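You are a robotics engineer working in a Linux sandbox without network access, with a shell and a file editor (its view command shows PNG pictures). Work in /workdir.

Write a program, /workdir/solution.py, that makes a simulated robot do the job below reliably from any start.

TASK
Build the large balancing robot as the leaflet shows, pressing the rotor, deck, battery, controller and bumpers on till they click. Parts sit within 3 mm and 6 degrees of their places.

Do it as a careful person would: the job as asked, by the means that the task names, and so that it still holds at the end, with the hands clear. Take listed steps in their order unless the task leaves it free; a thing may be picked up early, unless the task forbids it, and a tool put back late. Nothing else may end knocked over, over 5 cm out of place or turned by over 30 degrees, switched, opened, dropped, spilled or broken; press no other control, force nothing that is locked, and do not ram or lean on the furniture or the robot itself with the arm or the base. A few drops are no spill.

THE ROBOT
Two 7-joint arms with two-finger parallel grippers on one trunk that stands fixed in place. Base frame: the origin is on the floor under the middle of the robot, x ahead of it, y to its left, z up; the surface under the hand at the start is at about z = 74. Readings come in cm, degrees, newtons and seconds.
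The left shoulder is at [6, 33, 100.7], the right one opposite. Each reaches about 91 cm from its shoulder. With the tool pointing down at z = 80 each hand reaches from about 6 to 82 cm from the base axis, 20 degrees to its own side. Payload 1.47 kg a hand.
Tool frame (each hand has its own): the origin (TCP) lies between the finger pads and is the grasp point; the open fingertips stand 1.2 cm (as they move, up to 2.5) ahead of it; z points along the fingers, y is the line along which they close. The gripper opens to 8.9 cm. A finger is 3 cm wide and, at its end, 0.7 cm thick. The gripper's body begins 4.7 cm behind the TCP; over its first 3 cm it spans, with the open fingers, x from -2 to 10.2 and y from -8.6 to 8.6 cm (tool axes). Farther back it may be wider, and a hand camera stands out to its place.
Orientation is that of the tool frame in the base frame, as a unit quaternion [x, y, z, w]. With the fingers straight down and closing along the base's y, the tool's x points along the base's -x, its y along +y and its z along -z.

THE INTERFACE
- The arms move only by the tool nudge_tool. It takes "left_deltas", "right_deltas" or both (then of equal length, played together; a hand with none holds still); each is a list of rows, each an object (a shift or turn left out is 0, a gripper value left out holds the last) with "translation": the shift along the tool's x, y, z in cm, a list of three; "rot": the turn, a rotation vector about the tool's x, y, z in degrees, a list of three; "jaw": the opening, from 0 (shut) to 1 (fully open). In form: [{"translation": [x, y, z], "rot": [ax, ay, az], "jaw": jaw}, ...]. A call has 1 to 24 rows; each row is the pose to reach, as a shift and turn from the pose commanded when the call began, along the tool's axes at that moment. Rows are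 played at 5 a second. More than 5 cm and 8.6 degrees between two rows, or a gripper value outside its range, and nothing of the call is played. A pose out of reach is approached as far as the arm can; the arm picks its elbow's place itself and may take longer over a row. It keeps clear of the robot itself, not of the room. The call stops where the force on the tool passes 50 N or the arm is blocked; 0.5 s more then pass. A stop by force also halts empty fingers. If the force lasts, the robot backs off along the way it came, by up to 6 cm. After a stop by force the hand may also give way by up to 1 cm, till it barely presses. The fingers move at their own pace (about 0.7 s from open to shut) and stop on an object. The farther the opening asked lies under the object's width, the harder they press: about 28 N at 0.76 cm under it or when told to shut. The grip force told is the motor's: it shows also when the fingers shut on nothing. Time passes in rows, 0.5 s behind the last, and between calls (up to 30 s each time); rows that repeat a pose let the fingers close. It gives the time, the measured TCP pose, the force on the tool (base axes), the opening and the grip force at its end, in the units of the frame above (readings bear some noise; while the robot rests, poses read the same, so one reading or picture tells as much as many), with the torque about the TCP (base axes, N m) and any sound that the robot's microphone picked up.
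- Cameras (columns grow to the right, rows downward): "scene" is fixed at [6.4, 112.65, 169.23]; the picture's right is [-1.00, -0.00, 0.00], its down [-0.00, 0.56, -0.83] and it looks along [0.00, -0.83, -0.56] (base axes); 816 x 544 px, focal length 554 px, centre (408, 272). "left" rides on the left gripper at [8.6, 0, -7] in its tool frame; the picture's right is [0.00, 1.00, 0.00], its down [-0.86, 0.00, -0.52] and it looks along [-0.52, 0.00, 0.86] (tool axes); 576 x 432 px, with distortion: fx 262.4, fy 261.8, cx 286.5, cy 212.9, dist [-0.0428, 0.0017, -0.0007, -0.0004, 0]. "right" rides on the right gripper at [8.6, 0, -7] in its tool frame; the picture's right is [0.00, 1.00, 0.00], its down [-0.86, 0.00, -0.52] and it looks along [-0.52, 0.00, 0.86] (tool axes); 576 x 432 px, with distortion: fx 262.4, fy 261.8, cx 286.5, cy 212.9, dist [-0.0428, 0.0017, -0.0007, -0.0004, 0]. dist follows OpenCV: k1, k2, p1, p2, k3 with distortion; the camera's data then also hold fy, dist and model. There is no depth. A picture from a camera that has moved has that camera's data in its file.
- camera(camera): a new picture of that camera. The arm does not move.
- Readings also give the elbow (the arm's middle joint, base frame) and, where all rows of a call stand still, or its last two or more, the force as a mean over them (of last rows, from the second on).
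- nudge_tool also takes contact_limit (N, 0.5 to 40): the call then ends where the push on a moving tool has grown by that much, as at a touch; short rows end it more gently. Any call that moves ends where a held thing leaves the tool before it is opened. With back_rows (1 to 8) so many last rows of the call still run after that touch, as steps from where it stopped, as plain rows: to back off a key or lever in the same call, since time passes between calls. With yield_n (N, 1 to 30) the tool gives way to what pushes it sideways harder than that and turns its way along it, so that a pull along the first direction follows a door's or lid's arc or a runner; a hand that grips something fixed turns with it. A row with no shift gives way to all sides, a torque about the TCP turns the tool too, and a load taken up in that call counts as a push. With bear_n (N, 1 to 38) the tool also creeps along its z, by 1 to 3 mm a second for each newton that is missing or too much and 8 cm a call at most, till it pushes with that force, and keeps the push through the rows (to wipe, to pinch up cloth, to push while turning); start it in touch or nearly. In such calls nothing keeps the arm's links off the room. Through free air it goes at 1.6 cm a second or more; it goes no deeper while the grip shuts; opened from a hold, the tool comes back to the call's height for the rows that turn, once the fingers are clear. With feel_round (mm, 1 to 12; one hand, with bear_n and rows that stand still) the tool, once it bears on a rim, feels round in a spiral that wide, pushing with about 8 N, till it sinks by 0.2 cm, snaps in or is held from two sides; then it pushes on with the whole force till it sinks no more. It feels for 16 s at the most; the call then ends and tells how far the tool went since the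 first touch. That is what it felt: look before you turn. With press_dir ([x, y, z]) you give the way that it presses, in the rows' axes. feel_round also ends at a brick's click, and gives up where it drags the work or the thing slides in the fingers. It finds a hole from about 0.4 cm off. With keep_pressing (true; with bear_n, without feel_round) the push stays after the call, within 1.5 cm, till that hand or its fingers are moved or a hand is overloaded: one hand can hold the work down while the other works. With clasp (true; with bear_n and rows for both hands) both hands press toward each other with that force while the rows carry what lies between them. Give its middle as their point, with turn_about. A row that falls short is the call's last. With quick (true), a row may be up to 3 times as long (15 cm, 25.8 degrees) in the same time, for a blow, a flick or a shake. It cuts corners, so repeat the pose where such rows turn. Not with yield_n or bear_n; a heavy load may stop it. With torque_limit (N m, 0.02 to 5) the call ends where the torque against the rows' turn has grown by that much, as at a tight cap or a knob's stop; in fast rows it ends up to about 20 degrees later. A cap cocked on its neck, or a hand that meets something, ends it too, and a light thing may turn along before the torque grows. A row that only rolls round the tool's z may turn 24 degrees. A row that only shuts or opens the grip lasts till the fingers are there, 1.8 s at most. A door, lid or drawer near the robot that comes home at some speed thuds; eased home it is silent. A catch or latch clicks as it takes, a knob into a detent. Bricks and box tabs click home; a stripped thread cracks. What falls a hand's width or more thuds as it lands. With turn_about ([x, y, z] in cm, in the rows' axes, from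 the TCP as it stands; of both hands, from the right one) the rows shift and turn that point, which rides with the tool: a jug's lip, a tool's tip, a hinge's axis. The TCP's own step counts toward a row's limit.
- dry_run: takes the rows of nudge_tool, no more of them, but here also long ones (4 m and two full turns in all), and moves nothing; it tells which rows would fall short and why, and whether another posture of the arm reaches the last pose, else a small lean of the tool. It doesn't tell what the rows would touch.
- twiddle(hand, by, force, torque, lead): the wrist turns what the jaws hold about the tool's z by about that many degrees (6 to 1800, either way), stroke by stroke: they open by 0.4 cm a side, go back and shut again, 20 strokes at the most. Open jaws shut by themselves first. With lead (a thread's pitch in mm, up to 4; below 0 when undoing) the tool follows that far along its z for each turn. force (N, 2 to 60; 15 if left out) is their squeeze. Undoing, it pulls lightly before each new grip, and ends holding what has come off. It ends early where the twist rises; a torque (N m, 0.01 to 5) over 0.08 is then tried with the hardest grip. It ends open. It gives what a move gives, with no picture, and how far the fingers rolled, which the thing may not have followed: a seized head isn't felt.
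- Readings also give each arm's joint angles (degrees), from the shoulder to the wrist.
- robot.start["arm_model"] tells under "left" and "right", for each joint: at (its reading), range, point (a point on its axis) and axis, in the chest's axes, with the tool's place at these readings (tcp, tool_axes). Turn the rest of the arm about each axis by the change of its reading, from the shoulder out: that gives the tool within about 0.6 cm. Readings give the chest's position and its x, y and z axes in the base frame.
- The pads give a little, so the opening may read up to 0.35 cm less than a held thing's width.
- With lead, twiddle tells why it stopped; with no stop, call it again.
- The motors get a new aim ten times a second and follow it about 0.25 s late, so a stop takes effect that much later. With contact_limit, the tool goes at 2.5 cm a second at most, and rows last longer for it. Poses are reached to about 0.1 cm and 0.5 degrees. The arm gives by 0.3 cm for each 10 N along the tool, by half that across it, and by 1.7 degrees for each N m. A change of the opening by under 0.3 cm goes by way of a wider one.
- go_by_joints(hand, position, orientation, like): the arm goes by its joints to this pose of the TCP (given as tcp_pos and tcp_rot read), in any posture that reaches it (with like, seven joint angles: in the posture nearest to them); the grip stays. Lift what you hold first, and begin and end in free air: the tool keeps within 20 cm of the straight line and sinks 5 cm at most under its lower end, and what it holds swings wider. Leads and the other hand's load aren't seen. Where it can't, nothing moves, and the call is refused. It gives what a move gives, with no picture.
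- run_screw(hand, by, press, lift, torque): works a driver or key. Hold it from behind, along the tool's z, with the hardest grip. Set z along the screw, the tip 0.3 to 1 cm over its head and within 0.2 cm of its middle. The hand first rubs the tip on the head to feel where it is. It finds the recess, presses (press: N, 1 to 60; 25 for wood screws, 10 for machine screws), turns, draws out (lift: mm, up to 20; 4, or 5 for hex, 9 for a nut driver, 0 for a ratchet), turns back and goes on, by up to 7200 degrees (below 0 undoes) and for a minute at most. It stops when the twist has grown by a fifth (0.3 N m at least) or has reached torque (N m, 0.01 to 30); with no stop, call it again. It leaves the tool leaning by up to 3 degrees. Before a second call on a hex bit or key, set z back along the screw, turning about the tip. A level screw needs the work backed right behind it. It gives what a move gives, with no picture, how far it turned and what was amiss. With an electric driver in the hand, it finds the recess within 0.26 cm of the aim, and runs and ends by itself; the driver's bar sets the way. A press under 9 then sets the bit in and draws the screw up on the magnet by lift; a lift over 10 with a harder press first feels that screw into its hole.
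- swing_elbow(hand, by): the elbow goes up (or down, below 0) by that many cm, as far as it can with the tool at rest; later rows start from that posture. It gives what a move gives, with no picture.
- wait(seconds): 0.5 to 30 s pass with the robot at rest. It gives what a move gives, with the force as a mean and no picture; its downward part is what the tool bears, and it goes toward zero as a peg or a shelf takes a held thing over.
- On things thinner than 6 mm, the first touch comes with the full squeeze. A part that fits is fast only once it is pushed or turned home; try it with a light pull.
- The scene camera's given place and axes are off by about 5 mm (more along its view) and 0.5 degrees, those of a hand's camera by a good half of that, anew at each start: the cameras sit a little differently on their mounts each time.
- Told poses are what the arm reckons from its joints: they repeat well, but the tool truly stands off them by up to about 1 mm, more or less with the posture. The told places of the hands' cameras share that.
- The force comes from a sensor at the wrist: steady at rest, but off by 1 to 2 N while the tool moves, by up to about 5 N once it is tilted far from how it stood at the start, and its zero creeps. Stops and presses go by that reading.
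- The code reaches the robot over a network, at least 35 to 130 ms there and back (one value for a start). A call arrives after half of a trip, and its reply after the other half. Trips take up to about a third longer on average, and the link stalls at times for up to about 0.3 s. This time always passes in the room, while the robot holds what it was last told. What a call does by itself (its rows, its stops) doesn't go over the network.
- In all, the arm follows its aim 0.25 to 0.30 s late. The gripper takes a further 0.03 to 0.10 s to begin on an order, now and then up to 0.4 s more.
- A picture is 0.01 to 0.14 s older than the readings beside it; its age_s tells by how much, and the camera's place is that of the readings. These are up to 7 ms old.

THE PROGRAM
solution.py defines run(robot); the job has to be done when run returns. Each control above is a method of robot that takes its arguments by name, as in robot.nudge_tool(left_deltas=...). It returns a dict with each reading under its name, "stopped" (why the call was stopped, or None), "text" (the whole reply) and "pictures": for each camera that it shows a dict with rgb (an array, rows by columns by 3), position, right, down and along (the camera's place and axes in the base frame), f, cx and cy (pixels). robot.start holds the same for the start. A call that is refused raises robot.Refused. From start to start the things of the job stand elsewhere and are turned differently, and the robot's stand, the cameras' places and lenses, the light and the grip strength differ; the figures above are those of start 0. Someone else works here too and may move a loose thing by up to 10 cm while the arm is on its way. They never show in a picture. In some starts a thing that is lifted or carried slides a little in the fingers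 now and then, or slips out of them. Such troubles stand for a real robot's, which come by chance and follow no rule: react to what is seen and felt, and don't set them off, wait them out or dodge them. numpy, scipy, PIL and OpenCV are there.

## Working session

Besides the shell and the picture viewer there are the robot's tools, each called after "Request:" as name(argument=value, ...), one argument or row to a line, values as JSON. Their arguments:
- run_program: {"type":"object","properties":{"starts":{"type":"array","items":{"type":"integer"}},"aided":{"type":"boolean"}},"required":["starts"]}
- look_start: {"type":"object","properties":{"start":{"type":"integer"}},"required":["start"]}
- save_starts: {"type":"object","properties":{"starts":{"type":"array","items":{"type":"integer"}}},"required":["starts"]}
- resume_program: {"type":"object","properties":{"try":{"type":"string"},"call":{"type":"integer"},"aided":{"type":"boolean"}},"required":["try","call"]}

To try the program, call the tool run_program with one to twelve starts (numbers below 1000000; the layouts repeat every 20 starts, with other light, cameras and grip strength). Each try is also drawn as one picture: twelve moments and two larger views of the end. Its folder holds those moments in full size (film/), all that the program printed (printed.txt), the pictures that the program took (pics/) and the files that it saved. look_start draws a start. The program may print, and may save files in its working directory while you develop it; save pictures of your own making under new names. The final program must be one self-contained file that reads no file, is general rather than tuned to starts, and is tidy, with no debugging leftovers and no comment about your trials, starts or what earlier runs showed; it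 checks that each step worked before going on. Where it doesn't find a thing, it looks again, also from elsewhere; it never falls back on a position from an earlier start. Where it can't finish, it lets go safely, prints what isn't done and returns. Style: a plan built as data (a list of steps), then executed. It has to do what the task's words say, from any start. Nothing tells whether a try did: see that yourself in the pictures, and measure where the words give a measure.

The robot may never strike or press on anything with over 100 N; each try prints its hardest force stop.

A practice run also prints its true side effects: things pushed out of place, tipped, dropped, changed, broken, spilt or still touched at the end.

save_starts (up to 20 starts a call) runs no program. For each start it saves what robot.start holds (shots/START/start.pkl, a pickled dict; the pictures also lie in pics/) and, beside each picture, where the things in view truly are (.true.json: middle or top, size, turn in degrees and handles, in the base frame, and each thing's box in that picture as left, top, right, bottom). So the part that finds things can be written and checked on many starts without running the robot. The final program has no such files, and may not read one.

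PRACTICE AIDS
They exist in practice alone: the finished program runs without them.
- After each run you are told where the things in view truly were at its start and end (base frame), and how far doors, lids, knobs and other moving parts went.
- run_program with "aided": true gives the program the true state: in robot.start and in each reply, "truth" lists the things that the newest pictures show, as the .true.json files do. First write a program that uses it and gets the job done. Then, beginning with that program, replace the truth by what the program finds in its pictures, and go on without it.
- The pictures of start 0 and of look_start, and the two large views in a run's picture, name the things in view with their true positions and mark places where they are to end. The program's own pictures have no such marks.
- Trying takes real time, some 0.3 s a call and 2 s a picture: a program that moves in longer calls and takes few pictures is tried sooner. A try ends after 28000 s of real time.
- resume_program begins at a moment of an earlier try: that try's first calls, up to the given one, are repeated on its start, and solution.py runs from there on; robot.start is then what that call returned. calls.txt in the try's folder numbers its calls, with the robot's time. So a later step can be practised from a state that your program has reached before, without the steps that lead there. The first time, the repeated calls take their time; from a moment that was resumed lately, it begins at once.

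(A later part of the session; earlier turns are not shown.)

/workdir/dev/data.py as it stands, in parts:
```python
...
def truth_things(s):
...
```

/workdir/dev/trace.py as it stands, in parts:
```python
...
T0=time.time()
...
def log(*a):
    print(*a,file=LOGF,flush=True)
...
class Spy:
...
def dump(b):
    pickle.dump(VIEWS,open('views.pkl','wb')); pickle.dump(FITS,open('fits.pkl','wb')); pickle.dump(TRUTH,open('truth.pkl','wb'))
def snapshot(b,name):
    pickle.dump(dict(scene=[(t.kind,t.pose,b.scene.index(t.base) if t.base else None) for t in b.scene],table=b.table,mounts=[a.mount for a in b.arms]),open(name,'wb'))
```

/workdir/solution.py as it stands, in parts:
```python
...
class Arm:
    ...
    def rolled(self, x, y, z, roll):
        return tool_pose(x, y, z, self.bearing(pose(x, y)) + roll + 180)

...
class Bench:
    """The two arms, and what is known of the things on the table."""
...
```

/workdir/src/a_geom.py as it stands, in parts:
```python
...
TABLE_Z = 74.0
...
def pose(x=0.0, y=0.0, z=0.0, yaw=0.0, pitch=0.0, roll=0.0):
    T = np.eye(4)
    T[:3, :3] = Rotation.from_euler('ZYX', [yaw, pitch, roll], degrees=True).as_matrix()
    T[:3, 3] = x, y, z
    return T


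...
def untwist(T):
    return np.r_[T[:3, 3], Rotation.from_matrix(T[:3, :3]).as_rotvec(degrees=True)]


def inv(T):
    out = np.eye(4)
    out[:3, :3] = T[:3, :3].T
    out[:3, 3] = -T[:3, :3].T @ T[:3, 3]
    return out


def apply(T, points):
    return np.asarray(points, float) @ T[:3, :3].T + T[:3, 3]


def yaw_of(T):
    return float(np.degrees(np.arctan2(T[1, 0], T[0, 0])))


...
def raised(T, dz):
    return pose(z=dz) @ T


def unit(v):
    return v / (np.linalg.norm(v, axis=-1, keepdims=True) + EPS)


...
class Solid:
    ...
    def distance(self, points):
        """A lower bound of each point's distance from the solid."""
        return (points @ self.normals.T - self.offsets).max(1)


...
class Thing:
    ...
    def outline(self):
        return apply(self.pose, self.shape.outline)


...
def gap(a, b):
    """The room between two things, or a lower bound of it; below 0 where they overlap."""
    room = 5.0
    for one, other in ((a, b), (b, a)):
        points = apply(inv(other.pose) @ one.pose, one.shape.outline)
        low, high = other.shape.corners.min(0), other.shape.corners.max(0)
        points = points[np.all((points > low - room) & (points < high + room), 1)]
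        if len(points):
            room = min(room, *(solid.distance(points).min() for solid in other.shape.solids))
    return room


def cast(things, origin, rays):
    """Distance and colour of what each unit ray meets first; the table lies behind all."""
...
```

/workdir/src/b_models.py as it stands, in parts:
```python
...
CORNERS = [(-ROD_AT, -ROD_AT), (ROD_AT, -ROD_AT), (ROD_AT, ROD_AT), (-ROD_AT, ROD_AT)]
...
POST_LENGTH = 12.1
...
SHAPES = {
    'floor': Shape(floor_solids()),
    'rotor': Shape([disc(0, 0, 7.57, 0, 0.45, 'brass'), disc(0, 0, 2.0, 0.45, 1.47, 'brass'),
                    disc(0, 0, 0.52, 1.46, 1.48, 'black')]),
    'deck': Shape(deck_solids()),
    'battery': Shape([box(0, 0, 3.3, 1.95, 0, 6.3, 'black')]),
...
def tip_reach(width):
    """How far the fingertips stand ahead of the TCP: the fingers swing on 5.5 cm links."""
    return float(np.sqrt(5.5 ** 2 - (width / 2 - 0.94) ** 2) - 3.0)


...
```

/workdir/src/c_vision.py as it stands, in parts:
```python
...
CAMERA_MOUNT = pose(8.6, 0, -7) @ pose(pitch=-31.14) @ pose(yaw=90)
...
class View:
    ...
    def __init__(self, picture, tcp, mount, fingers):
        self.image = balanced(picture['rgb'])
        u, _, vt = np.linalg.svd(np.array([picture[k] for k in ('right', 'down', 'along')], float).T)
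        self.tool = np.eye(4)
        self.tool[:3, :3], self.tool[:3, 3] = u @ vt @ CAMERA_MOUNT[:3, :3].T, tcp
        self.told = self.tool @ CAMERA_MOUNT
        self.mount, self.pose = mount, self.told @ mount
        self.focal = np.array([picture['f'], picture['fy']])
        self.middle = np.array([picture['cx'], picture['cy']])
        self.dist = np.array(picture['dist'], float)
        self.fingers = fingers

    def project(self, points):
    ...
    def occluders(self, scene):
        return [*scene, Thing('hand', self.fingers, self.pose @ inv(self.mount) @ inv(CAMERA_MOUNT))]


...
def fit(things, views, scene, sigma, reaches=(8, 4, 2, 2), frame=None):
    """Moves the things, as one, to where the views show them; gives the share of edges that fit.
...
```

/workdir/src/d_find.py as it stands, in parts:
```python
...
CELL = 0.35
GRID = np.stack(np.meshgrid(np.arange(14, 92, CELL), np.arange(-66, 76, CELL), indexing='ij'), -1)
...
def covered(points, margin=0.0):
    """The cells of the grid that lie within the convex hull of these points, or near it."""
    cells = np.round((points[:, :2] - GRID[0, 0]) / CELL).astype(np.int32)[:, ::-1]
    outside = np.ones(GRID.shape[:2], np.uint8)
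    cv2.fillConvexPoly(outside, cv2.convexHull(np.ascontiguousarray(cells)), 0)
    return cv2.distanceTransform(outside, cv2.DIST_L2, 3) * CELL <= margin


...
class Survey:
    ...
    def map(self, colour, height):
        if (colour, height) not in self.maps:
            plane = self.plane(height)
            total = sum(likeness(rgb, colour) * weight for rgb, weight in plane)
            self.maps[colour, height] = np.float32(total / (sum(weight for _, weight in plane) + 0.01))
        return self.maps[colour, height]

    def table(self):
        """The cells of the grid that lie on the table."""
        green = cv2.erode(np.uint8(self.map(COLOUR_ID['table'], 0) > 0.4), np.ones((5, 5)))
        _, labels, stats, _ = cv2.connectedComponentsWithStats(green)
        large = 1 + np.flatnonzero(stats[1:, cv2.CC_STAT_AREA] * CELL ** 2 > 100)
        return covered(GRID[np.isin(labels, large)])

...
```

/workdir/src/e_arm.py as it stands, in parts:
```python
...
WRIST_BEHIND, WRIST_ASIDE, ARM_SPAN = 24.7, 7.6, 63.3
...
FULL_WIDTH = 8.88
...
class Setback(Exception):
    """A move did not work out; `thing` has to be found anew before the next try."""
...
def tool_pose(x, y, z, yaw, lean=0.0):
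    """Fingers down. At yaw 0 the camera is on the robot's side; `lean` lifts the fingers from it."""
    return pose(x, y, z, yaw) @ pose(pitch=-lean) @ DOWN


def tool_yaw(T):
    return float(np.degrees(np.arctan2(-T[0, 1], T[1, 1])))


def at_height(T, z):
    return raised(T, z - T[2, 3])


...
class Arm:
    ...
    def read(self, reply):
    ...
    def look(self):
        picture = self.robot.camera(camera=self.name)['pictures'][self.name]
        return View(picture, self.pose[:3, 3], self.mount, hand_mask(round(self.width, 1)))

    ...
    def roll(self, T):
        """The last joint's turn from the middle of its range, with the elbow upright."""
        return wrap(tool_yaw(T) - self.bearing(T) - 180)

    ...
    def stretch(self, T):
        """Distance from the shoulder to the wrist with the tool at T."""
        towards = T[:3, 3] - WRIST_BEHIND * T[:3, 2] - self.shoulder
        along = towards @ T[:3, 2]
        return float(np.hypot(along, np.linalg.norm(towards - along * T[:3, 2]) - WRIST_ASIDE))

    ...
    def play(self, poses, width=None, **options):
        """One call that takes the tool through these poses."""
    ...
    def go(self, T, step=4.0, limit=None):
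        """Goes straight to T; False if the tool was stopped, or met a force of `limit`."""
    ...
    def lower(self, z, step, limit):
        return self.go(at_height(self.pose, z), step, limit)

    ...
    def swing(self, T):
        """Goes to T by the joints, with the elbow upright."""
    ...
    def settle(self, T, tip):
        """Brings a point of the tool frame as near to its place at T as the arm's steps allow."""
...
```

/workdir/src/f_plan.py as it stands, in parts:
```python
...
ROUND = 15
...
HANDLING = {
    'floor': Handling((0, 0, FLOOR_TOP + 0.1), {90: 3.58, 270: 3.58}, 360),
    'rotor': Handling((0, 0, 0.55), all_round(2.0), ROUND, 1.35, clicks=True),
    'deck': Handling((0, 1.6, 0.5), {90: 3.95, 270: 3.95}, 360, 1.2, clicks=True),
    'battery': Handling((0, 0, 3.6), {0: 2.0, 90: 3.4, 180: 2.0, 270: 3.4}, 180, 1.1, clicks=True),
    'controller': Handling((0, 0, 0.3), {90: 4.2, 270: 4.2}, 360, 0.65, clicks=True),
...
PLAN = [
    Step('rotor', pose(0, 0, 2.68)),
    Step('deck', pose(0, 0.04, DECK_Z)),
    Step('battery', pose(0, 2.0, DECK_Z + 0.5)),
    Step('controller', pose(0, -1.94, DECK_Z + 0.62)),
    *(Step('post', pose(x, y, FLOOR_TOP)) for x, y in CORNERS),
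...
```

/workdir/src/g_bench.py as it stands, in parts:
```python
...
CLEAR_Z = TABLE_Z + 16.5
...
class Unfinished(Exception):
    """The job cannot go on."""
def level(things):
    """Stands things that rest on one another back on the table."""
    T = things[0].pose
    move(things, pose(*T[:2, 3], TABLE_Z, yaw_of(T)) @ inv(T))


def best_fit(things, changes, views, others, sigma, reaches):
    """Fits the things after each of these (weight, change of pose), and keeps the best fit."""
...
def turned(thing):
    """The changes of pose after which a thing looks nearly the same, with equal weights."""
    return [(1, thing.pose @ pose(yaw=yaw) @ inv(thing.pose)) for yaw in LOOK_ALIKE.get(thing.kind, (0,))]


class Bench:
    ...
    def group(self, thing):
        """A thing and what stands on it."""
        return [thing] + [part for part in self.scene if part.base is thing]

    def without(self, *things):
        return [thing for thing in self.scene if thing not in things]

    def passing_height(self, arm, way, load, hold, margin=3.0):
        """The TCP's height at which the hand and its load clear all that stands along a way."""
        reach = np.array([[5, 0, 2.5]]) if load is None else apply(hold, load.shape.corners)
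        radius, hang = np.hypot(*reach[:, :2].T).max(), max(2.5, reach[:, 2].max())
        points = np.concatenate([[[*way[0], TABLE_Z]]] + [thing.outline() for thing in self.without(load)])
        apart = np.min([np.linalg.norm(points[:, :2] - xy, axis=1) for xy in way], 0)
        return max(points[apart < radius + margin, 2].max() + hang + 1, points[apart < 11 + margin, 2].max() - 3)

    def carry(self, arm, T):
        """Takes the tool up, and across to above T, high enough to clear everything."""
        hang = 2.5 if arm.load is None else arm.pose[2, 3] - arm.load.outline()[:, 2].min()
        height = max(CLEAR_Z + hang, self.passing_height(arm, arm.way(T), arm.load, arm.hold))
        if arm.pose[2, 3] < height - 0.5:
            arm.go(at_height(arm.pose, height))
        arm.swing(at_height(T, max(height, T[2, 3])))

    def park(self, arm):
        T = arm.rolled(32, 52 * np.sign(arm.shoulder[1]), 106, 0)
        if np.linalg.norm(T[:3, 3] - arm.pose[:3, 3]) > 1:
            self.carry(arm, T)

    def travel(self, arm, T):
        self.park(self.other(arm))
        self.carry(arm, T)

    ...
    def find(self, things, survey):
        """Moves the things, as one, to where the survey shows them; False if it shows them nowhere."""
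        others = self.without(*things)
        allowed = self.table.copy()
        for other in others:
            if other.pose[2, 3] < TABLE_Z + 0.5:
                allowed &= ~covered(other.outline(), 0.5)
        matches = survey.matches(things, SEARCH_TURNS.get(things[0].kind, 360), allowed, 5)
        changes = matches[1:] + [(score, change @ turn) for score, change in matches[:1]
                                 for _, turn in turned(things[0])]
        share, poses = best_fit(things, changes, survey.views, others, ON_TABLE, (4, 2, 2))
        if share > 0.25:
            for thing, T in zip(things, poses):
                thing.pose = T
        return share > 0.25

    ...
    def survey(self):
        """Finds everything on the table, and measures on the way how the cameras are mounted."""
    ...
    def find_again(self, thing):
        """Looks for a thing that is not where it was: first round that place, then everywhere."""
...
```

```bash
cd /workdir && sed -i 's/allowed, 5)/allowed, 8)/' src/g_bench.py && cat > src/h_choose.py <<'EOF'


# ---------------------------------------------------------------- choosing hand and grip

PICK_OPENING, RELEASE_OPENING = 1.6, 0.8
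LEANS = (0, -12, 12, -24, 24)


@dataclass(eq=False)
class Grip:
    arm: Arm
    tool: np.ndarray     # the tool's pose in the part's frame
    width: float


@dataclass
class Move:
    """A part, its grip, and where it is to go: onto the assembly, or else to a spot on the table."""
    thing: Thing
    grip: Grip
    seat: np.ndarray = None
    spot: np.ndarray = None


def grips(arms, kind, leans=(0,)):
    x, y, z = HANDLING[kind].spot
    found = []
    for arm, (yaw, width), lean in itertools.product(arms, HANDLING[kind].widths.items(), leans):
        tips = tool_pose(x, y, z + 1.5 * abs(np.sin(np.radians(lean))), yaw, lean)
        found.append(Grip(arm, tips @ pose(z=-tip_reach(width)), width))
    return found


def awkwardness(grip, where, opening, obstacles):
    """How bad it is to work with this grip on a part at `where`; inf if it cannot be done."""
    arm, tool = grip.arm, where @ grip.tool
    above = at_height(tool, max(CLEAR_Z + grip.tool[2, 3], tool[2, 3] + 2))
    if not (arm.reaches(tool) and arm.reaches(above)):
        return np.inf
    hand = arm.hand(tool, grip.width + opening)
    room = min([5.0] + [gap(hand, other) for other in obstacles])
    if room < 0.15:
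        return np.inf
    eye = apply(tool, CAMERA_MOUNT[:3, 3])
    sight = apply(where, [0, 0, 0.5]) - eye
    hidden = cast(obstacles, eye, unit(sight)[None])[0][0] < np.linalg.norm(sight) - 2
    return (1 / room + hidden + (arm.roll(tool) / 150) ** 4 + max(0, arm.stretch(above) - 55) / 5
            + 10 * abs(tool[2, 0]))


def ranked(options):
    """The options that can be done, each a tuple led by its cost, the easiest first."""
    return sorted((option for option in options if option[0] < np.inf), key=lambda option: option[0])


class Planner(Bench):
    """Works out the next move from how things stand."""

    def pickups(self, thing, choice):
        return ranked((awkwardness(grip, thing.pose, PICK_OPENING, self.without(thing)), grip) for grip in choice)

    def seatings(self, step, choice):
        """For each grip, the cost and the easiest of the seats at which the part looks the same."""
        @functools.cache
        def cost(arm, width, yaw):
            grip = next(grip for grip in choice if grip.arm is arm and grip.width == width)
            seat = self.floor.pose @ step.seat @ pose(yaw=yaw - tool_yaw(grip.tool))
            return awkwardness(grip, seat, RELEASE_OPENING, self.scene)

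        turns = range(0, 360, HANDLING[step.kind].turns)
        options = {grip: ranked((cost(grip.arm, grip.width, round(tool_yaw(grip.tool) + turn) % 360),
                                 step.seat @ pose(yaw=turn)) for turn in turns) for grip in choice}
        return {grip: seats[0] for grip, seats in options.items() if seats}

    def free_spots(self, thing, wanted):
        """A few of the wanted cells of the table, those with the most room for the thing first."""
        radius = np.hypot(*thing.shape.corners[:, :2].T).max()
        room = cv2.distanceTransform(np.uint8(self.table), cv2.DIST_L2, 3) * CELL - radius
        for other in self.without(thing):
            tall = other.outline()[:, 2].max() > TABLE_Z + 5
            apart = cv2.distanceTransform(np.uint8(~covered(other.outline())), cv2.DIST_L2, 3) * CELL
            room = np.minimum(room, apart - max(radius, 5 * tall))
        room[~wanted] = -np.inf
        for _ in range(6):
            cell = np.unravel_index(room.argmax(), room.shape)
            if room[cell] > 0.5:
                yield GRID[cell]
            room[np.linalg.norm(GRID - GRID[cell], axis=-1) < 4] = -np.inf

    def choose(self, step):
        """The move that seats a part for this step, or else puts one where that can be done."""
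        parts = [thing for thing in self.scene if thing.kind == step.kind and thing.base is not self.floor]
        if HANDLING[step.kind].turns == ROUND:
            for thing in parts:
                thing.pose = pose(*thing.pose[:3, 3], yaw_of(self.floor.pose))
        seatings = self.seatings(step, grips(self.arms, step.kind))
        direct = ranked((cost + seatings[grip][0], Move(thing, grip, seat=seatings[grip][1]))
                        for thing in parts for cost, grip in self.pickups(thing, seatings))
        if direct:
            return direct[0][1]
        return self.hand_over(parts, ranked((cost, grip) for grip, (cost, _) in seatings.items())[:4])

    def hand_over(self, parts, seatings):
        """A move to a spot from which the part can be taken with one of the grips that seat it."""
        between = np.all([np.abs(arm.distance(GRID) - 46) < 15 for arm in self.arms], 0)
        for thing in parts:
            others = self.without(thing)
            pickups = self.pickups(thing, grips(self.arms, thing.kind, LEANS))[:4]
            for xy in self.free_spots(thing, between):
                options = []
                for spot in (pose(*xy, TABLE_Z, yaw_of(thing.pose) + yaw) for yaw in range(0, 360, 30)):
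                    onward = min([np.inf] + [cost + awkwardness(grip, spot, PICK_OPENING, others)
                                             for cost, grip in seatings])
                    options += [(onward + cost + awkwardness(grip, spot, PICK_OPENING, others),
                                 Move(thing, grip, spot=spot)) for cost, grip in pickups]
                if ranked(options):
                    return ranked(options)[0][1]
        raise Unfinished(f'no hand can bring a {parts[0].kind} to its seat')

    def fetch_floor(self):
        """The move that brings the floor plate within reach of the racks' arm; None if it is."""
        rack = next(thing for thing in self.scene if thing.kind == 'face rack')
        arm = min(self.arms, key=lambda arm: arm.distance(rack.pose[:2, 3]))
        corners = [self.floor.pose @ pose(x, y) for x, y in CORNERS]
        if all(arm.stretch(tool_pose(*T[:2, 3], CLEAR_Z + POST_LENGTH + 0.3, 0)) <= ARM_SPAN for T in corners):
            return None
        pickups = self.pickups(self.floor, grips(self.arms, 'floor'))
        wanted = (np.abs(arm.distance(GRID) - 44) < 9) & (self.other(arm).distance(GRID) < 66)
        options = []
        for xy, (cost, grip) in itertools.product(self.free_spots(self.floor, wanted), pickups):
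            spot = pose(*xy, TABLE_Z, yaw_of(self.floor.pose))
            way = np.linspace(self.floor.pose[:2, 3], xy, 30)
            lift = self.passing_height(way, self.floor, inv(grip.tool), 1.0) - TABLE_Z
            options.append((cost + awkwardness(grip, spot, PICK_OPENING, self.without(self.floor)) + lift / 2
                            + np.linalg.norm(way[-1] - way[0]) / 10, Move(self.floor, grip, spot=spot)))
        if not ranked(options):
            raise Unfinished('there is no room for the floor plate within reach')
        return ranked(options)[0][1]

    def watching_poses(self, watcher, holder, target):
        """Poses from which the free hand's camera sees the flat side of a face at `target`."""
        options = []
        for yaw, lean in itertools.product(range(0, 360, 10), (20, 32)):
            T = tool_pose(0, 0, 0, yaw, lean)
            T = pose(*(target[:3, 3] - apply(T @ CAMERA_MOUNT, [0, 0, 32]))) @ T
            facing = abs(np.sin(np.radians(yaw - yaw_of(target))))
            if facing > 0.6 and watcher.reaches(T):
                hand = watcher.hand(T, FULL_WIDTH)
                if min(gap(hand, other) for other in [*self.scene, holder.hand()]) > 3.5:
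                    options.append((watcher.stretch(T) / 20 - facing + (watcher.roll(T) / 150) ** 4, T))
        return [T for _, T in ranked(options)]
EOF
python - <<'EOF'
def sub(path,a,b):
    s=open(path).read(); assert a in s,(path,a); open(path,'w').write(s.replace(a,b))
sub('/workdir/src/g_bench.py','def passing_height(self, arm, way, load, hold, margin=3.0):','def passing_height(self, way, load, hold, margin=3.0):')
sub('/workdir/src/g_bench.py','self.passing_height(arm, arm.way(T)','self.passing_height(arm.way(T)')
sub('/workdir/src/a_geom.py','''        points = apply(inv(other.pose) @ one.pose, one.shape.outline)
''','''        points = apply(inv(other.pose) @ one.pose, one.shape.outline)
''')
EOF
cat > src/i_build.py <<'EOF'


# ---------------------------------------------------------------- building

TRIES = 8
HOVER = 0.5
SEEN = 0.3
SNUG, SLID = (0.1, 0.05, 0.05, 0.3, 0.3, 1.0), (0.6, 0.05, 0.6, 0.3, 5.0, 1.0)
PECKS = [(0, 0), (0, 0), (0, 0.12), (0, -0.12), (0.12, 0), (-0.12, 0), (0, 0.22), (0, -0.22), (0.22, 0), (-0.22, 0)]


def leeway(thing, sigma):
    """How far a thing may be off; the turn of a round one cannot be seen."""
    return (*sigma[:5], 0.01) if HANDLING[thing.kind].turns == ROUND else sigma


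class Builder(Planner):
    """Carries out the moves, and checks each."""

    def pick(self, thing, grip):
        arm, spot = grip.arm, HANDLING[thing.kind].spot
        standing_out = thing.shape.corners[:, 2].max() - spot[2] if thing is not self.floor else 4
        self.travel(arm, thing.pose @ grip.tool)
        arm.grip(grip.width + PICK_OPENING)
        if not arm.lower((thing.pose @ grip.tool)[2, 3] + standing_out + 3, 2.0, 6):
            raise Setback(f'something is in the way of the {thing.kind}', thing)
        before = thing.pose
        share, (seen,) = best_fit([thing], turned(thing), [arm.look()], self.without(thing),
                                  leeway(thing, (1, 1, 0.03, 0.3, 0.3, 5)), (12, 6, 3, 2))
        if share < SEEN:
            raise Setback(f'the {thing.kind} is not where it was', thing)
        thing.pose = seen
        change = untwist(inv(before) @ seen)
        if np.linalg.norm(change[:2]) > 1 or abs(change[5]) > 10:
            raise Setback(f'the {thing.kind} lies otherwise than was thought')
        T = pose(*seen[:3, 3], yaw_of(seen)) @ grip.tool
        arm.go(at_height(T, arm.pose[2, 3] - 1), 1.0)
        if not arm.go(T, 1.0, 5) and arm.pose[2, 3] > T[2, 3] + 0.3:
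            raise Setback(f'the fingers landed on something at the {thing.kind}', thing)
        arm.grip(0)
        if abs(arm.width - grip.width) > min(0.4, grip.width / 2):
            arm.grip(grip.width + PICK_OPENING)
            raise Setback(f'the fingers missed the {thing.kind}', thing)
        hold = inv(arm.pose) @ seen
        arm.load, arm.held_width = thing, arm.width
        arm.hold = pose(y=-apply(hold, spot)[1]) @ hold
        arm.go(raised(arm.pose, 2.5), 0.6, 15)

    def release(self, arm, opening):
        thing, arm.load = arm.load, None
        arm.grip(arm.held_width + opening)
        arm.go(raised(arm.pose, thing.outline()[:, 2].max() + 4 - arm.pose[2, 3] + 2.5), 2.0)

    def measure_hold(self, arm, views):
        """The load's pose in the tool frame as the views show it, be it as gripped or slid since."""
        load, tool = arm.load, views[0].tool
        others = self.without(load)
        results = []
        for sigma, reaches in ((SNUG, (4, 2, 2)), (SLID, (16, 8, 4, 2, 2))):
            trial = replace(load, pose=tool @ arm.hold)
            share = fit([trial], views, others + [trial], leeway(load, sigma), reaches, tool)
            results.append((share, inv(tool) @ trial.pose))
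        (snug_share, snug), (slid_share, slid) = results
        if slid_share > snug_share + 0.15 or len(views) > 1:
            return slid
        return snug

    def set_down(self, arm, spot):
        """Puts the load down on a free spot of the table."""
        thing = arm.load
        T = spot @ inv(arm.hold)
        if thing is self.floor:
            way = np.linspace(arm.pose[:2, 3], T[:2, 3], 30)
            arm.go(at_height(arm.pose, self.passing_height(way, thing, arm.hold, 1.0)), 1.0)
            arm.go(at_height(T, arm.pose[2, 3]), 1.0, 8)
        else:
            self.travel(arm, T)
        T = spot @ inv(self.measure_hold(arm, [arm.look()]))
        arm.go(raised(T, 1.0), 2.0, 8)
        arm.lower(T[2, 3] - 1.0, 0.1, 5)
        self.release(arm, PICK_OPENING)
        thing.base = None
        level([thing])

    def call_watcher(self, arm):
        """Brings the free hand to where it sees the held face from the side."""
        watcher = self.other(arm)
        for T in self.watching_poses(watcher, arm, arm.load.pose)[:4]:
            try:
                watcher.grip(FULL_WIDTH)
                watcher.swing(T)
                return watcher
            except self.robot.Refused:
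                continue
        return None

    def sight(self, arm, seat, watcher=None):
        """Measures load and assembly; gives the tool's pose that seats the load, and the load's foot."""
        assembly, load = self.group(self.floor), arm.load
        views = [arm.look()]
        load.pose = views[0].tool @ arm.hold
        level(assembly)
        if fit(assembly, views, self.scene, (0.7, 0.7, 0.1, 0.1, 0.1, 3)) < SEEN:
            raise Setback('the assembly is not where it was', self.floor)
        if watcher:
            view = watcher.look()
            view.others = [arm.hand()]
            seen = [replace(thing) for thing in assembly]
            fit(seen, [view], self.without(*assembly) + seen, (0.2, 0.2, 0.2, 0.15, 0.15, 0.15), (4, 2, 2))
            view.pose = self.floor.pose @ inv(seen[0].pose) @ view.pose
            views.append(view)
        hold = self.measure_hold(arm, views)
        return self.floor.pose @ seat @ inv(hold) @ inv(views[0].tool) @ arm.pose, hold[:3, 3]

    def slide_home(self, arm, home, entry):
        """Lowers a part that lies loosely in its seat; True if it went all the way."""
        return (arm.lower(home + entry - 1.0, 0.1, 4) and arm.lower(min(home + 0.6, arm.pose[2, 3]), 0.5, 7)
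                and not arm.lower(home - 0.6, 0.1, 4) and abs(arm.pose[2, 3] - home) < 0.35)

    def press_home(self, arm, home, entry):
        """Presses a part on, harder each time; True if it clicked."""
        clicks = arm.clicks
        arm.lower(home - 0.5, 0.1, 4)
        if arm.clicks == clicks and arm.pose[2, 3] > home + entry - 0.3:
            arm.play([arm.pose] * 3, bear_n=8, feel_round=3)
        if arm.pose[2, 3] > home + entry - 0.15:
            return False
        for force in (12, 18, 26, 36):
            arm.lower(arm.pose[2, 3] - 2.0, 0.1, force)
            if arm.clicks > clicks:
                return True
        return False

    def insert(self, arm, seat):
        """Takes the load to its seat; where it does not go in, measures anew and tries beside."""
        thing, handling = arm.load, HANDLING[arm.load.kind]
        lift = handling.entry + HOVER
        self.travel(arm, raised(self.floor.pose @ seat @ inv(arm.hold), lift))
        T, foot = self.sight(arm, seat)
        arm.go(at_height(T, arm.pose[2, 3]), 1.0)
        if not arm.go(raised(T, lift), 2.0, 6):
            raise Setback(f'something is in the way of the {thing.kind}', self.floor)
        watcher = self.call_watcher(arm) if handling.edge_on else None
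        push = self.press_home if handling.clicks else self.slide_home
        for peck in PECKS:
            T, foot = self.sight(arm, seat @ pose(*peck), watcher)
            arm.settle(raised(T, lift), foot)
            if push(arm, T[2, 3], handling.entry):
                self.release(arm, RELEASE_OPENING)
                thing.base, thing.pose = self.floor, self.floor.pose @ seat
                return
            arm.lower(T[2, 3] + lift, 0.5, 15)
        raise Unfinished(f'the {thing.kind} does not go into its seat')

    def check(self, arm, thing):
        """Looks whether a part that was just let go sits in its seat."""
        view, assembly = arm.look(), self.group(self.floor)
        level(assembly)
        fit(assembly, [view], self.scene, (0.5, 0.5, 0.1, 0.1, 0.1, 2))
        trial = replace(thing)
        share = fit([trial], [view], self.without(thing) + [trial], leeway(thing, (0.1, 0.1, 0.2, 1, 1, 2)), (4, 2, 2))
        level(assembly)
        return share

    def carry_out(self, move):
        arm = move.grip.arm
        if not arm.load:
            self.pick(move.thing, move.grip)
        if move.seat is None:
            self.set_down(arm, move.spot)
        else:
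            self.insert(arm, move.seat)
            self.check(arm, move.thing)

    def build(self, step):
        """Does one step of the plan, looking and choosing anew after each setback."""
        move = None
        for _ in range(TRIES):
            if not (move and move.grip.arm.load):
                move = (step is PLAN[0] and self.fetch_floor()) or self.choose(step)
            try:
                self.carry_out(move)
                if move.seat is not None:
                    return
            except Setback as setback:
                print(f'Setback: {setback}.')
                if setback.thing:
                    self.find_again(setback.thing)
        raise Unfinished(f'the {step.kind} could not be fitted')

    def let_go(self):
        """Puts down whatever a hand still holds, and takes both hands out of the way."""
        for arm in self.arms:
            if arm.load:
                near = np.abs(arm.distance(GRID) - 45) < 15
                for xy in itertools.islice(self.free_spots(arm.load, near), 1):
                    self.set_down(arm, pose(*xy, TABLE_Z, yaw_of(arm.load.pose)))
        for arm in self.arms:
            self.park(arm)
EOF
cat > src/z_main.py <<'EOF'


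def run(robot):
    builder = Builder(robot)
    steps = list(PLAN)
    try:
        builder.survey()
        while steps:
            builder.build(steps[0])
            steps.pop(0)
        print('The balancing robot is built.')
    except (Unfinished, Setback, robot.Refused) as trouble:
        print(f'Stopped: {trouble}. Not fitted: {", ".join(step.kind for step in steps)}.')
    builder.let_go()
EOF
python - <<'EOF'
def sub(path,a,b):
    s=open(path).read(); assert a in s,(path,a); open(path,'w').write(s.replace(a,b))
sub('/workdir/src/c_vision.py','        self.fingers = fingers\n','        self.fingers, self.others = fingers, []\n')
sub('/workdir/src/c_vision.py',"        return [*scene, Thing('hand', self.fingers, self.pose @ inv(self.mount) @ inv(CAMERA_MOUNT))]","        own = Thing('hand', self.fingers, self.pose @ inv(self.mount) @ inv(CAMERA_MOUNT))\n        return [*scene, own, *self.others]")
EOF
cat > dev/t7.py <<'EOF'
# offline planner test on the layouts
from data import *
class R: pass
def bench(s):
    r=R(); r.start=pickle.load(open(f'/workdir/shots/{s}/start.pkl','rb')); b=Builder(r)
    f=sorted(glob.glob(f'/workdir/runs/*_start{s}/scene.pkl'))
    if f:
        d=pickle.load(open(f[-1],'rb')); b.scene=[Thing(k,SHAPES[k],T) for k,T,_ in d['scene']]; b.table=d['table']
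        for t,(_,_,i) in zip(b.scene,d['scene']): t.base=None if i is None else b.scene[i]
    else:
        b.scene=truth_things(s); x0=min(t.pose[0,3] for t in b.scene)-4
        b.table=(GRID[...,0]>x0)&(np.abs(GRID[...,1]-5)<58)
    b.floor=[t for t in b.scene if t.kind=='floor'][0]
    return b
if __name__=='__main__':
  for s in map(int,sys.argv[1:]):
    b=bench(s); out=[]; t0=time.time()
    try:
        m=b.fetch_floor()
        if m: out.append('FLOOR %s %s->%s'%(m.grip.arm.name[0],b.floor.pose[:2,3].round(),m.spot[:2,3].round())); b.floor.pose=m.spot
        for step in PLAN:
            if not [t for t in b.scene if t.kind==step.kind and t.base is not b.floor]: continue
            for k in range(3):
                m=b.choose(step); g=m.grip
                if m.seat is None:
                    out.append('RELAY[%s %s lean%.0f %s->%s]'%(step.kind[:3],g.arm.name[0],np.degrees(np.arcsin(abs(g.tool[2,0]))),m.thing.pose[:2,3].round(),m.spot[:2,3].round())); m.thing.pose=m.spot; continue
                c=awkwardness(g,m.thing.pose,PICK_OPENING,b.without(m.thing))+awkwardness(g,b.floor.pose@m.seat,RELEASE_OPENING,b.without(m.thing))
                txt='%s:%s%.0f'%(step.kind[:2],g.arm.name[0],c)
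                if HANDLING[step.kind].edge_on:
                    tg=raised(b.floor.pose@m.seat,12.6); g.arm.pose=tg@g.tool; g.arm.width=.3; txt+='w%d'%len(b.watching_poses(b.other(g.arm),g.arm,tg))
                out.append(txt); m.thing.pose=b.floor.pose@m.seat; m.thing.base=b.floor; break
    except Unfinished as e: out.append('FAIL '+str(e))
    print(s,'%.0fs'%(time.time()-t0),' '.join(out),flush=True)
EOF
cd dev && (python t7.py 0 1 2 3 4 5 6 7 8 9 > /tmp/a.txt 2>&1 & python t7.py 10 11 12 13 14 15 16 17 18 19 > /tmp/b.txt 2>&1; wait; cat /tmp/a.txt /tmp/b.txt)
```

```text
0 4s ro:l1 de:r2 ba:r1 co:r3 po:l2 po:l2 po:l4 po:l2 dr:l2w12 dr:l1w17 pl:l1w18 pl:l1w12 to:r1 bu:r6 bu:r6
1 5s FLOOR l [61. 20.]->[45. 14.] ro:l2 de:r2 ba:l1 co:r3 po:l2 po:l1 po:l1 po:l1 dr:l2w14 dr:l1w11 pl:l1w20 pl:l1w14 to:r1 RELAY[bum r lean12 [ 74. -10.]->[ 47. -12.]] bu:r6 RELAY[bum r lean12 [72. -3.]->[ 47. -12.]] bu:l6
2 4s ro:r2 de:l2 ba:r1 RELAY[con r lean0 [ 37. -31.]->[57. -0.]] co:l3 po:l1 po:l2 po:l2 po:l1 dr:l1w22 dr:l1w30 pl:l1w14 pl:l1w34 to:r1 bu:r6 bu:r6
3 0s FAIL there is no room for the floor plate within reach
4 3s ro:r2 de:l2 ba:r2 co:r4 po:l1 po:l2 po:l2 po:l1 dr:l2w11 dr:l1w11 pl:l1w17 pl:l1w17 to:r1 bu:r7 RELAY[bum r lean12 [ 78. -19.]->[ 45. -14.]] bu:l6
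5 3s ro:r1 de:r2 ba:l1 co:r4 po:l2 po:l2 po:l2 po:l1 dr:l1w15 dr:l1w25 pl:l1w18 pl:l1w17 to:r1 bu:r6 bu:l6
6 3s ro:l1 de:r2 ba:l1 co:r6 po:l2 po:l2 po:l2 po:l1 dr:l1w17 dr:l1w10 pl:l1w12 pl:l1w17 to:r1 bu:r6 bu:l7
7 3s ro:l1 de:l2 ba:r2 co:l5 po:l2 po:l2 po:l2 po:l1 dr:l1w11 dr:l1w18 pl:l1w11 pl:l1w19 to:r1 bu:r6 bu:r6
8 0s FAIL there is no room for the floor plate within reach
9 4s ro:r1 de:r2 ba:r1 co:r3 po:l2 po:l2 po:l2 po:l1 dr:l1w16 dr:l1w27 pl:l1w13 pl:l1w32 to:r1 bu:r6 RELAY[bum r lean12 [ 27. -47.]->[ 35. -21.]] bu:r6
10 4s ro:l1 de:l2 ba:r2 RELAY[con l lean12 [ 25. -33.]->[ 34. -19.]] co:l3 po:l2 po:l1 po:l1 po:l1 dr:l2w10 dr:l1w18 pl:l1w16 pl:l1w12 to:l1 bu:r7 bu:r6
11 8s ro:l1 de:l2 ba:r1 RELAY[con r lean12 [ 29. -39.]->[ 35. -21.]] co:r3 po:l2 po:l3 po:l3 po:l2 dr:l2w29 dr:l1w16 pl:l1w23 pl:l1w12 to:r1 RELAY[bum l lean12 [35. -2.]->[ 35. -21.]] bu:l6 RELAY[bum r lean12 [ 31. -34.]->[ 35. -21.]] bu:r6
12 3s FLOOR l [63.  6.]->[52.  8.] ro:r2 de:r2 ba:l1 co:r4 po:l2 po:l2 po:l3 po:l1 dr:l2w12 dr:l2w18 pl:l1w14 pl:l1w20 to:r2 bu:r6 bu:r6
13 7s ro:l1 RELAY[dec r lean12 [ 28. -32.]->[ 31. -15.]] de:r2 ba:r1 co:l3 po:l1 po:r2 po:l2 po:r2 dr:l1w25 dr:l1w23 pl:l1w16 RELAY[pla l lean12 [27. 29.]->[ 31. -15.]] pl:l1w14 to:r1 bu:r6 RELAY[bum l lean12 [ 40. -11.]->[ 35. -21.]] bu:r6
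14 3s ro:l1 de:r2 ba:r1 co:r4 po:l2 po:l2 po:l2 po:l1 dr:l1w11 dr:l1w13 pl:l1w19 pl:l1w11 to:l1 bu:r7 bu:r6
15 3s ro:l2 de:r3 ba:r2 co:r4 po:l2 po:l2 po:l2 po:l1 dr:l3w13 dr:l2w12 pl:l1w19 pl:l1w11 to:r1 bu:l6 bu:r6
16 3s ro:l1 de:l2 RELAY[bat r lean12 [ 28. -33.]->[57. -0.]] ba:r1 co:r4 po:l1 po:l1 po:l1 po:l1 dr:l1w14 dr:l1w18 pl:l1w22 pl:l1w27 to:r1 bu:r6 bu:r6
17 3s ro:r2 de:r2 ba:r1 co:r4 po:l1 po:l1 po:l2 po:l2 dr:l1w13 dr:l1w25 pl:l1w17 pl:l1w27 to:r1 bu:r6 bu:l6
18 3s ro:l2 de:r3 ba:r2 co:r5 po:l2 po:l2 po:l2 po:l1 dr:l1w16 dr:l1w12 pl:l1w11 pl:l1w14 to:r2 bu:r7 bu:l7
19 4s ro:l2 RELAY[dec r lean0 [ 46. -30.]->[46. -6.]] de:l2 ba:l1 RELAY[con r lean0 [ 57. -16.]->[46. -6.]] co:l3 po:l2 po:l3 po:l2 po:l1 dr:l2w5 dr:l2w5 pl:l1w8 pl:l1w9 to:l2 bu:l7 RELAY[bum r lean0 [ 67. -21.]->[52. -7.]] bu:l7
```

```bash
cd /workdir && cat > dev/x3.py <<'EOF'
def run(robot):
    b=Bench(Spy(robot))
    try:
        b.survey()
        for a in b.arms: log('mount',a.name,untwist(a.mount))
        snapshot(b,'scene.pkl'); log('real %.0f'%(time.time()-T0))
        a=b.arms[0]; b.park(b.arms[1])
        roll={0:0,1:90,2:-90,3:150}[int(b.floor.pose[0,3])%4]
        for x in (27,24,21):
            for roll in (0,90,150,-90,-150):
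                try: a.swing(a.rolled(x,-33,94,roll))
                except Exception as e: continue
                r=robot.dry_run(right_deltas=[{'translation':[0,0,z]} for z in (6,12,17.5)])
                log('DRY',x,roll,r['text'][:300].replace('\n',' | '))
    finally: dump(b)
EOF
cat src/[a-i]_*.py dev/trace.py dev/x3.py > solution.py
```

```text
(no output)
```

Request:
run_program(
  starts=[3,8,12,13],
  aided=true,
)

```text
start 3: the program ran to its end; ended at 132 s after 61 calls; force stops 0; side effects: none; picture: runs/014_start3/film.png
truly, at the start (base frame, cm): cube floor plate middle [63.1, 0.9, 81.5], turned -100.0 degrees; slotted post middle [53.1, 15.3, 81.4], turned -88.0 degrees; slotted post middle [57.7, 15.4, 81.4], turned -88.0 degrees; slotted post middle [62.3, 15.6, 81.4], turned -88.0 degrees; slotted post middle [66.9, 15.8, 81.4], turned -88.0 degrees; plain face middle [48.9, 30.7, 81.2], turned -62.0 degrees; plain face middle [53.9, 33.3, 81.2], turned -62.0 degrees; blue drive face middle [58.1, 35.5, 81.2], turned -62.0 degrees; blue drive face middle [63.1, 38.2, 81.2], turned -62.0 degrees; cube top plate middle [59.4, -19.9, 74.9], turned 136.0 degrees; brass rotor middle [44.7, 5.5, 74.7], turned 19.0 degrees; orange deck middle [62.6, -51.6, 74.8], turned -123.0 degrees; black battery middle [37.3, -38.2, 77.2], turned 19.0 degrees; green controller middle [41.5, -29.6, 75.0], turned -156.0 degrees; round bumper middle [42.1, -3.4, 74.7], turned 93.0 degrees; round bumper middle [53.6, -39.8, 74.7], turned 18.0 degrees
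truly, at the end (base frame, cm): cube floor plate middle [63.1, 0.9, 81.5], turned -100.0 degrees; slotted post middle [53.1, 15.3, 81.4], turned -88.0 degrees; slotted post middle [57.7, 15.4, 81.4], turned -88.0 degrees; slotted post middle [62.3, 15.6, 81.4], turned -88.0 degrees; slotted post middle [66.9, 15.8, 81.4], turned -88.0 degrees; plain face middle [48.9, 30.7, 81.2], turned -62.0 degrees; plain face middle [53.9, 33.3, 81.2], turned -62.0 degrees; blue drive face middle [58.1, 35.5, 81.2], turned -62.0 degrees; blue drive face middle [63.1, 38.2, 81.2], turned -62.0 degrees; cube top plate middle [59.4, -19.9, 74.9], turned 136.0 degrees; brass rotor middle [44.7, 5.5, 74.7], turned 19.0 degrees; orange deck middle [62.6, -51.6, 74.8], turned -123.0 degrees; black battery middle [37.3, -38.2, 77.2], turned 19.0 degrees; green controller middle [41.5, -29.6, 75.0], turned -156.0 degrees; round bumper middle [42.1, -3.4, 74.7], turned 93.0 degrees; round bumper middle [53.6, -39.8, 74.7], turned 18.0 degrees

start 8: the program ran to its end; ended at 133 s after 61 calls; force stops 0; side effects: none; picture: runs/014_start8/film.png
truly, at the start (base frame, cm): cube floor plate middle [58.5, 7.2, 81.5], turned 4.0 degrees; slotted post middle [50.4, 21.1, 81.4], turned -78.0 degrees; slotted post middle [54.9, 22.0, 81.4], turned -78.0 degrees; slotted post middle [59.4, 23.0, 81.4], turned -78.0 degrees; slotted post middle [63.9, 24.0, 81.4], turned -78.0 degrees; plain face middle [38.3, 38.7, 81.2], turned -90.0 degrees; plain face middle [43.9, 38.6, 81.2], turned -90.0 degrees; blue drive face middle [48.7, 38.6, 81.2], turned -90.0 degrees; blue drive face middle [54.3, 38.6, 81.2], turned -90.0 degrees; cube top plate middle [54.0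, -17.1, 74.9], turned -93.0 degrees; brass rotor middle [36.6, -9.8, 74.7], turned -95.0 degrees; orange deck middle [36.4, -21.6, 74.8], turned -83.0 degrees; black battery middle [35.1, -31.4, 77.2], turned 44.0 degrees; green controller middle [35.5, 10.9, 75.0], turned -96.0 degrees; round bumper middle [45.9, 6.2, 74.7], turned 43.0 degrees; round bumper middle [58.8, -44.6, 74.7], turned 3.0 degrees
truly, at the end (base frame, cm): cube floor plate middle [58.5, 7.2, 81.5], turned 4.0 degrees; slotted post middle [50.4, 21.1, 81.4], turned -78.0 degrees; slotted post middle [54.9, 22.0, 81.4], turned -78.0 degrees; slotted post middle [59.4, 23.0, 81.4], turned -78.0 degrees; slotted post middle [63.9, 24.0, 81.4], turned -78.0 degrees; plain face middle [38.3, 38.7, 81.2], turned -90.0 degrees; plain face middle [43.9, 38.6, 81.2], turned -90.0 degrees; blue drive face middle [48.7, 38.6, 81.2], turned -90.0 degrees; blue drive face middle [54.3, 38.6, 81.2], turned -90.0 degrees; cube top plate middle [54.0, -17.1, 74.9], turned -93.0 degrees; brass rotor middle [36.6, -9.8, 74.7], turned -95.0 degrees; orange deck middle [36.4, -21.6, 74.8], turned -83.0 degrees; black battery middle [35.1, -31.4, 77.2], turned 44.0 degrees; green controller middle [35.5, 10.9, 75.0], turned -96.0 degrees; round bumper middle [45.9, 6.2, 74.7], turned 43.0 degrees; round bumper middle [58.8, -44.6, 74.7], turned 3.0 degrees

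start 12: the program ran to its end; ended at 132 s after 61 calls; force stops 0; side effects: none; picture: runs/014_start12/film.png
truly, at the start (base frame, cm): cube floor plate middle [63.3, 5.6, 81.5], turned -43.0 degrees; slotted post middle [51.6, 24.6, 81.4], turned -102.0 degrees; slotted post middle [56.1, 23.6, 81.4], turned -102.0 degrees; slotted post middle [60.6, 22.7, 81.4], turned -102.0 degrees; slotted post middle [65.1, 21.8, 81.4], turned -102.0 degrees; plain face middle [50.2, 37.2, 81.2], turned -82.0 degrees; plain face middle [55.7, 38.1, 81.2], turned -82.0 degrees; blue drive face middle [60.5, 38.8, 81.2], turned -82.0 degrees; blue drive face middle [66.0, 39.6, 81.2], turned -82.0 degrees; cube top plate middle [67.4, -15.2, 74.9], turned -98.0 degrees; brass rotor middle [52.2, -13.0, 74.7], turned 45.0 degrees; orange deck middle [53.3, -28.7, 74.8], turned -6.0 degrees; black battery middle [43.0, -5.4, 77.2], turned -58.0 degrees; green controller middle [65.0, -35.2, 75.0], turned 134.0 degrees; round bumper middle [45.2, -44.6, 74.7], turned -64.0 degrees; round bumper middle [46.3, -32.9, 74.7], turned 3.0 degrees
truly, at the end (base frame, cm): cube floor plate middle [63.3, 5.6, 81.5], turned -43.0 degrees; slotted post middle [51.6, 24.6, 81.4], turned -102.0 degrees; slotted post middle [56.1, 23.6, 81.4], turned -102.0 degrees; slotted post middle [60.6, 22.7, 81.4], turned -102.0 degrees; slotted post middle [65.1, 21.8, 81.4], turned -102.0 degrees; plain face middle [50.2, 37.2, 81.2], turned -82.0 degrees; plain face middle [55.7, 38.1, 81.2], turned -82.0 degrees; blue drive face middle [60.5, 38.8, 81.2], turned -82.0 degrees; blue drive face middle [66.0, 39.6, 81.2], turned -82.0 degrees; cube top plate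 middle [67.4, -15.2, 74.9], turned -98.0 degrees; brass rotor middle [52.2, -13.0, 74.7], turned 45.0 degrees; orange deck middle [53.3, -28.7, 74.8], turned -6.0 degrees; black battery middle [43.0, -5.4, 77.2], turned -58.0 degrees; green controller middle [65.0, -35.2, 75.0], turned 134.0 degrees; round bumper middle [45.2, -44.6, 74.7], turned -64.0 degrees; round bumper middle [46.3, -32.9, 74.7], turned 3.0 degrees

start 13: the program ran to its end; ended at 134 s after 61 calls; force stops 0; side effects: none; picture: runs/014_start13/film.png
truly, at the start (base frame, cm): cube floor plate middle [45.3, 2.2, 81.5], turned 180.0 degrees; slotted post middle [31.5, 16.5, 81.4], turned -97.0 degrees; slotted post middle [36.1, 15.9, 81.4], turned -97.0 degrees; slotted post middle [40.6, 15.3, 81.4], turned -97.0 degrees; slotted post middle [45.2, 14.7, 81.4], turned -97.0 degrees; plain face middle [26.8, 28.6, 81.2], turned -88.0 degrees; plain face middle [32.4, 28.8, 81.2], turned -88.0 degrees; blue drive face middle [37.3, 28.9, 81.2], turned -88.0 degrees; blue drive face middle [42.9, 29.1, 81.2], turned -88.0 degrees; cube top plate middle [44.9, -23.8, 74.9], turned -25.0 degrees; brass rotor middle [26.3, -21.1, 74.7], turned -85.0 degrees; orange deck middle [28.2, -32.5, 74.8], turned 105.0 degrees; black battery middle [51.8, -45.2, 77.2], turned 98.0 degrees; green controller middle [27.8, -1.2, 75.0], turned -149.0 degrees; round bumper middle [39.8, -11.3, 74.7], turned 94.0 degrees; round bumper middle [37.5, -43.4, 74.7], turned 89.0 degrees
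truly, at the end (base frame, cm): cube floor plate middle [45.3, 2.2, 81.5], turned 180.0 degrees; slotted post middle [31.5, 16.5, 81.4], turned -97.0 degrees; slotted post middle [36.1, 15.9, 81.4], turned -97.0 degrees; slotted post middle [40.6, 15.3, 81.4], turned -97.0 degrees; slotted post middle [45.2, 14.7, 81.4], turned -97.0 degrees; plain face middle [26.8, 28.6, 81.2], turned -88.0 degrees; plain face middle [32.4, 28.8, 81.2], turned -88.0 degrees; blue drive face middle [37.3, 28.9, 81.2], turned -88.0 degrees; blue drive face middle [42.9, 29.1, 81.2], turned -88.0 degrees; cube top plate middle [44.9, -23.8, 74.9], turned -25.0 degrees; brass rotor middle [26.3, -21.1, 74.7], turned -85.0 degrees; orange deck middle [28.2, -32.5, 74.8], turned 105.0 degrees; black battery middle [51.8, -45.2, 77.2], turned 98.0 degrees; green controller middle [27.8, -1.2, 75.0], turned -149.0 degrees; round bumper middle [39.8, -11.3, 74.7], turned 94.0 degrees; round bumper middle [37.5, -43.4, 74.7], turned 89.0 degrees
```

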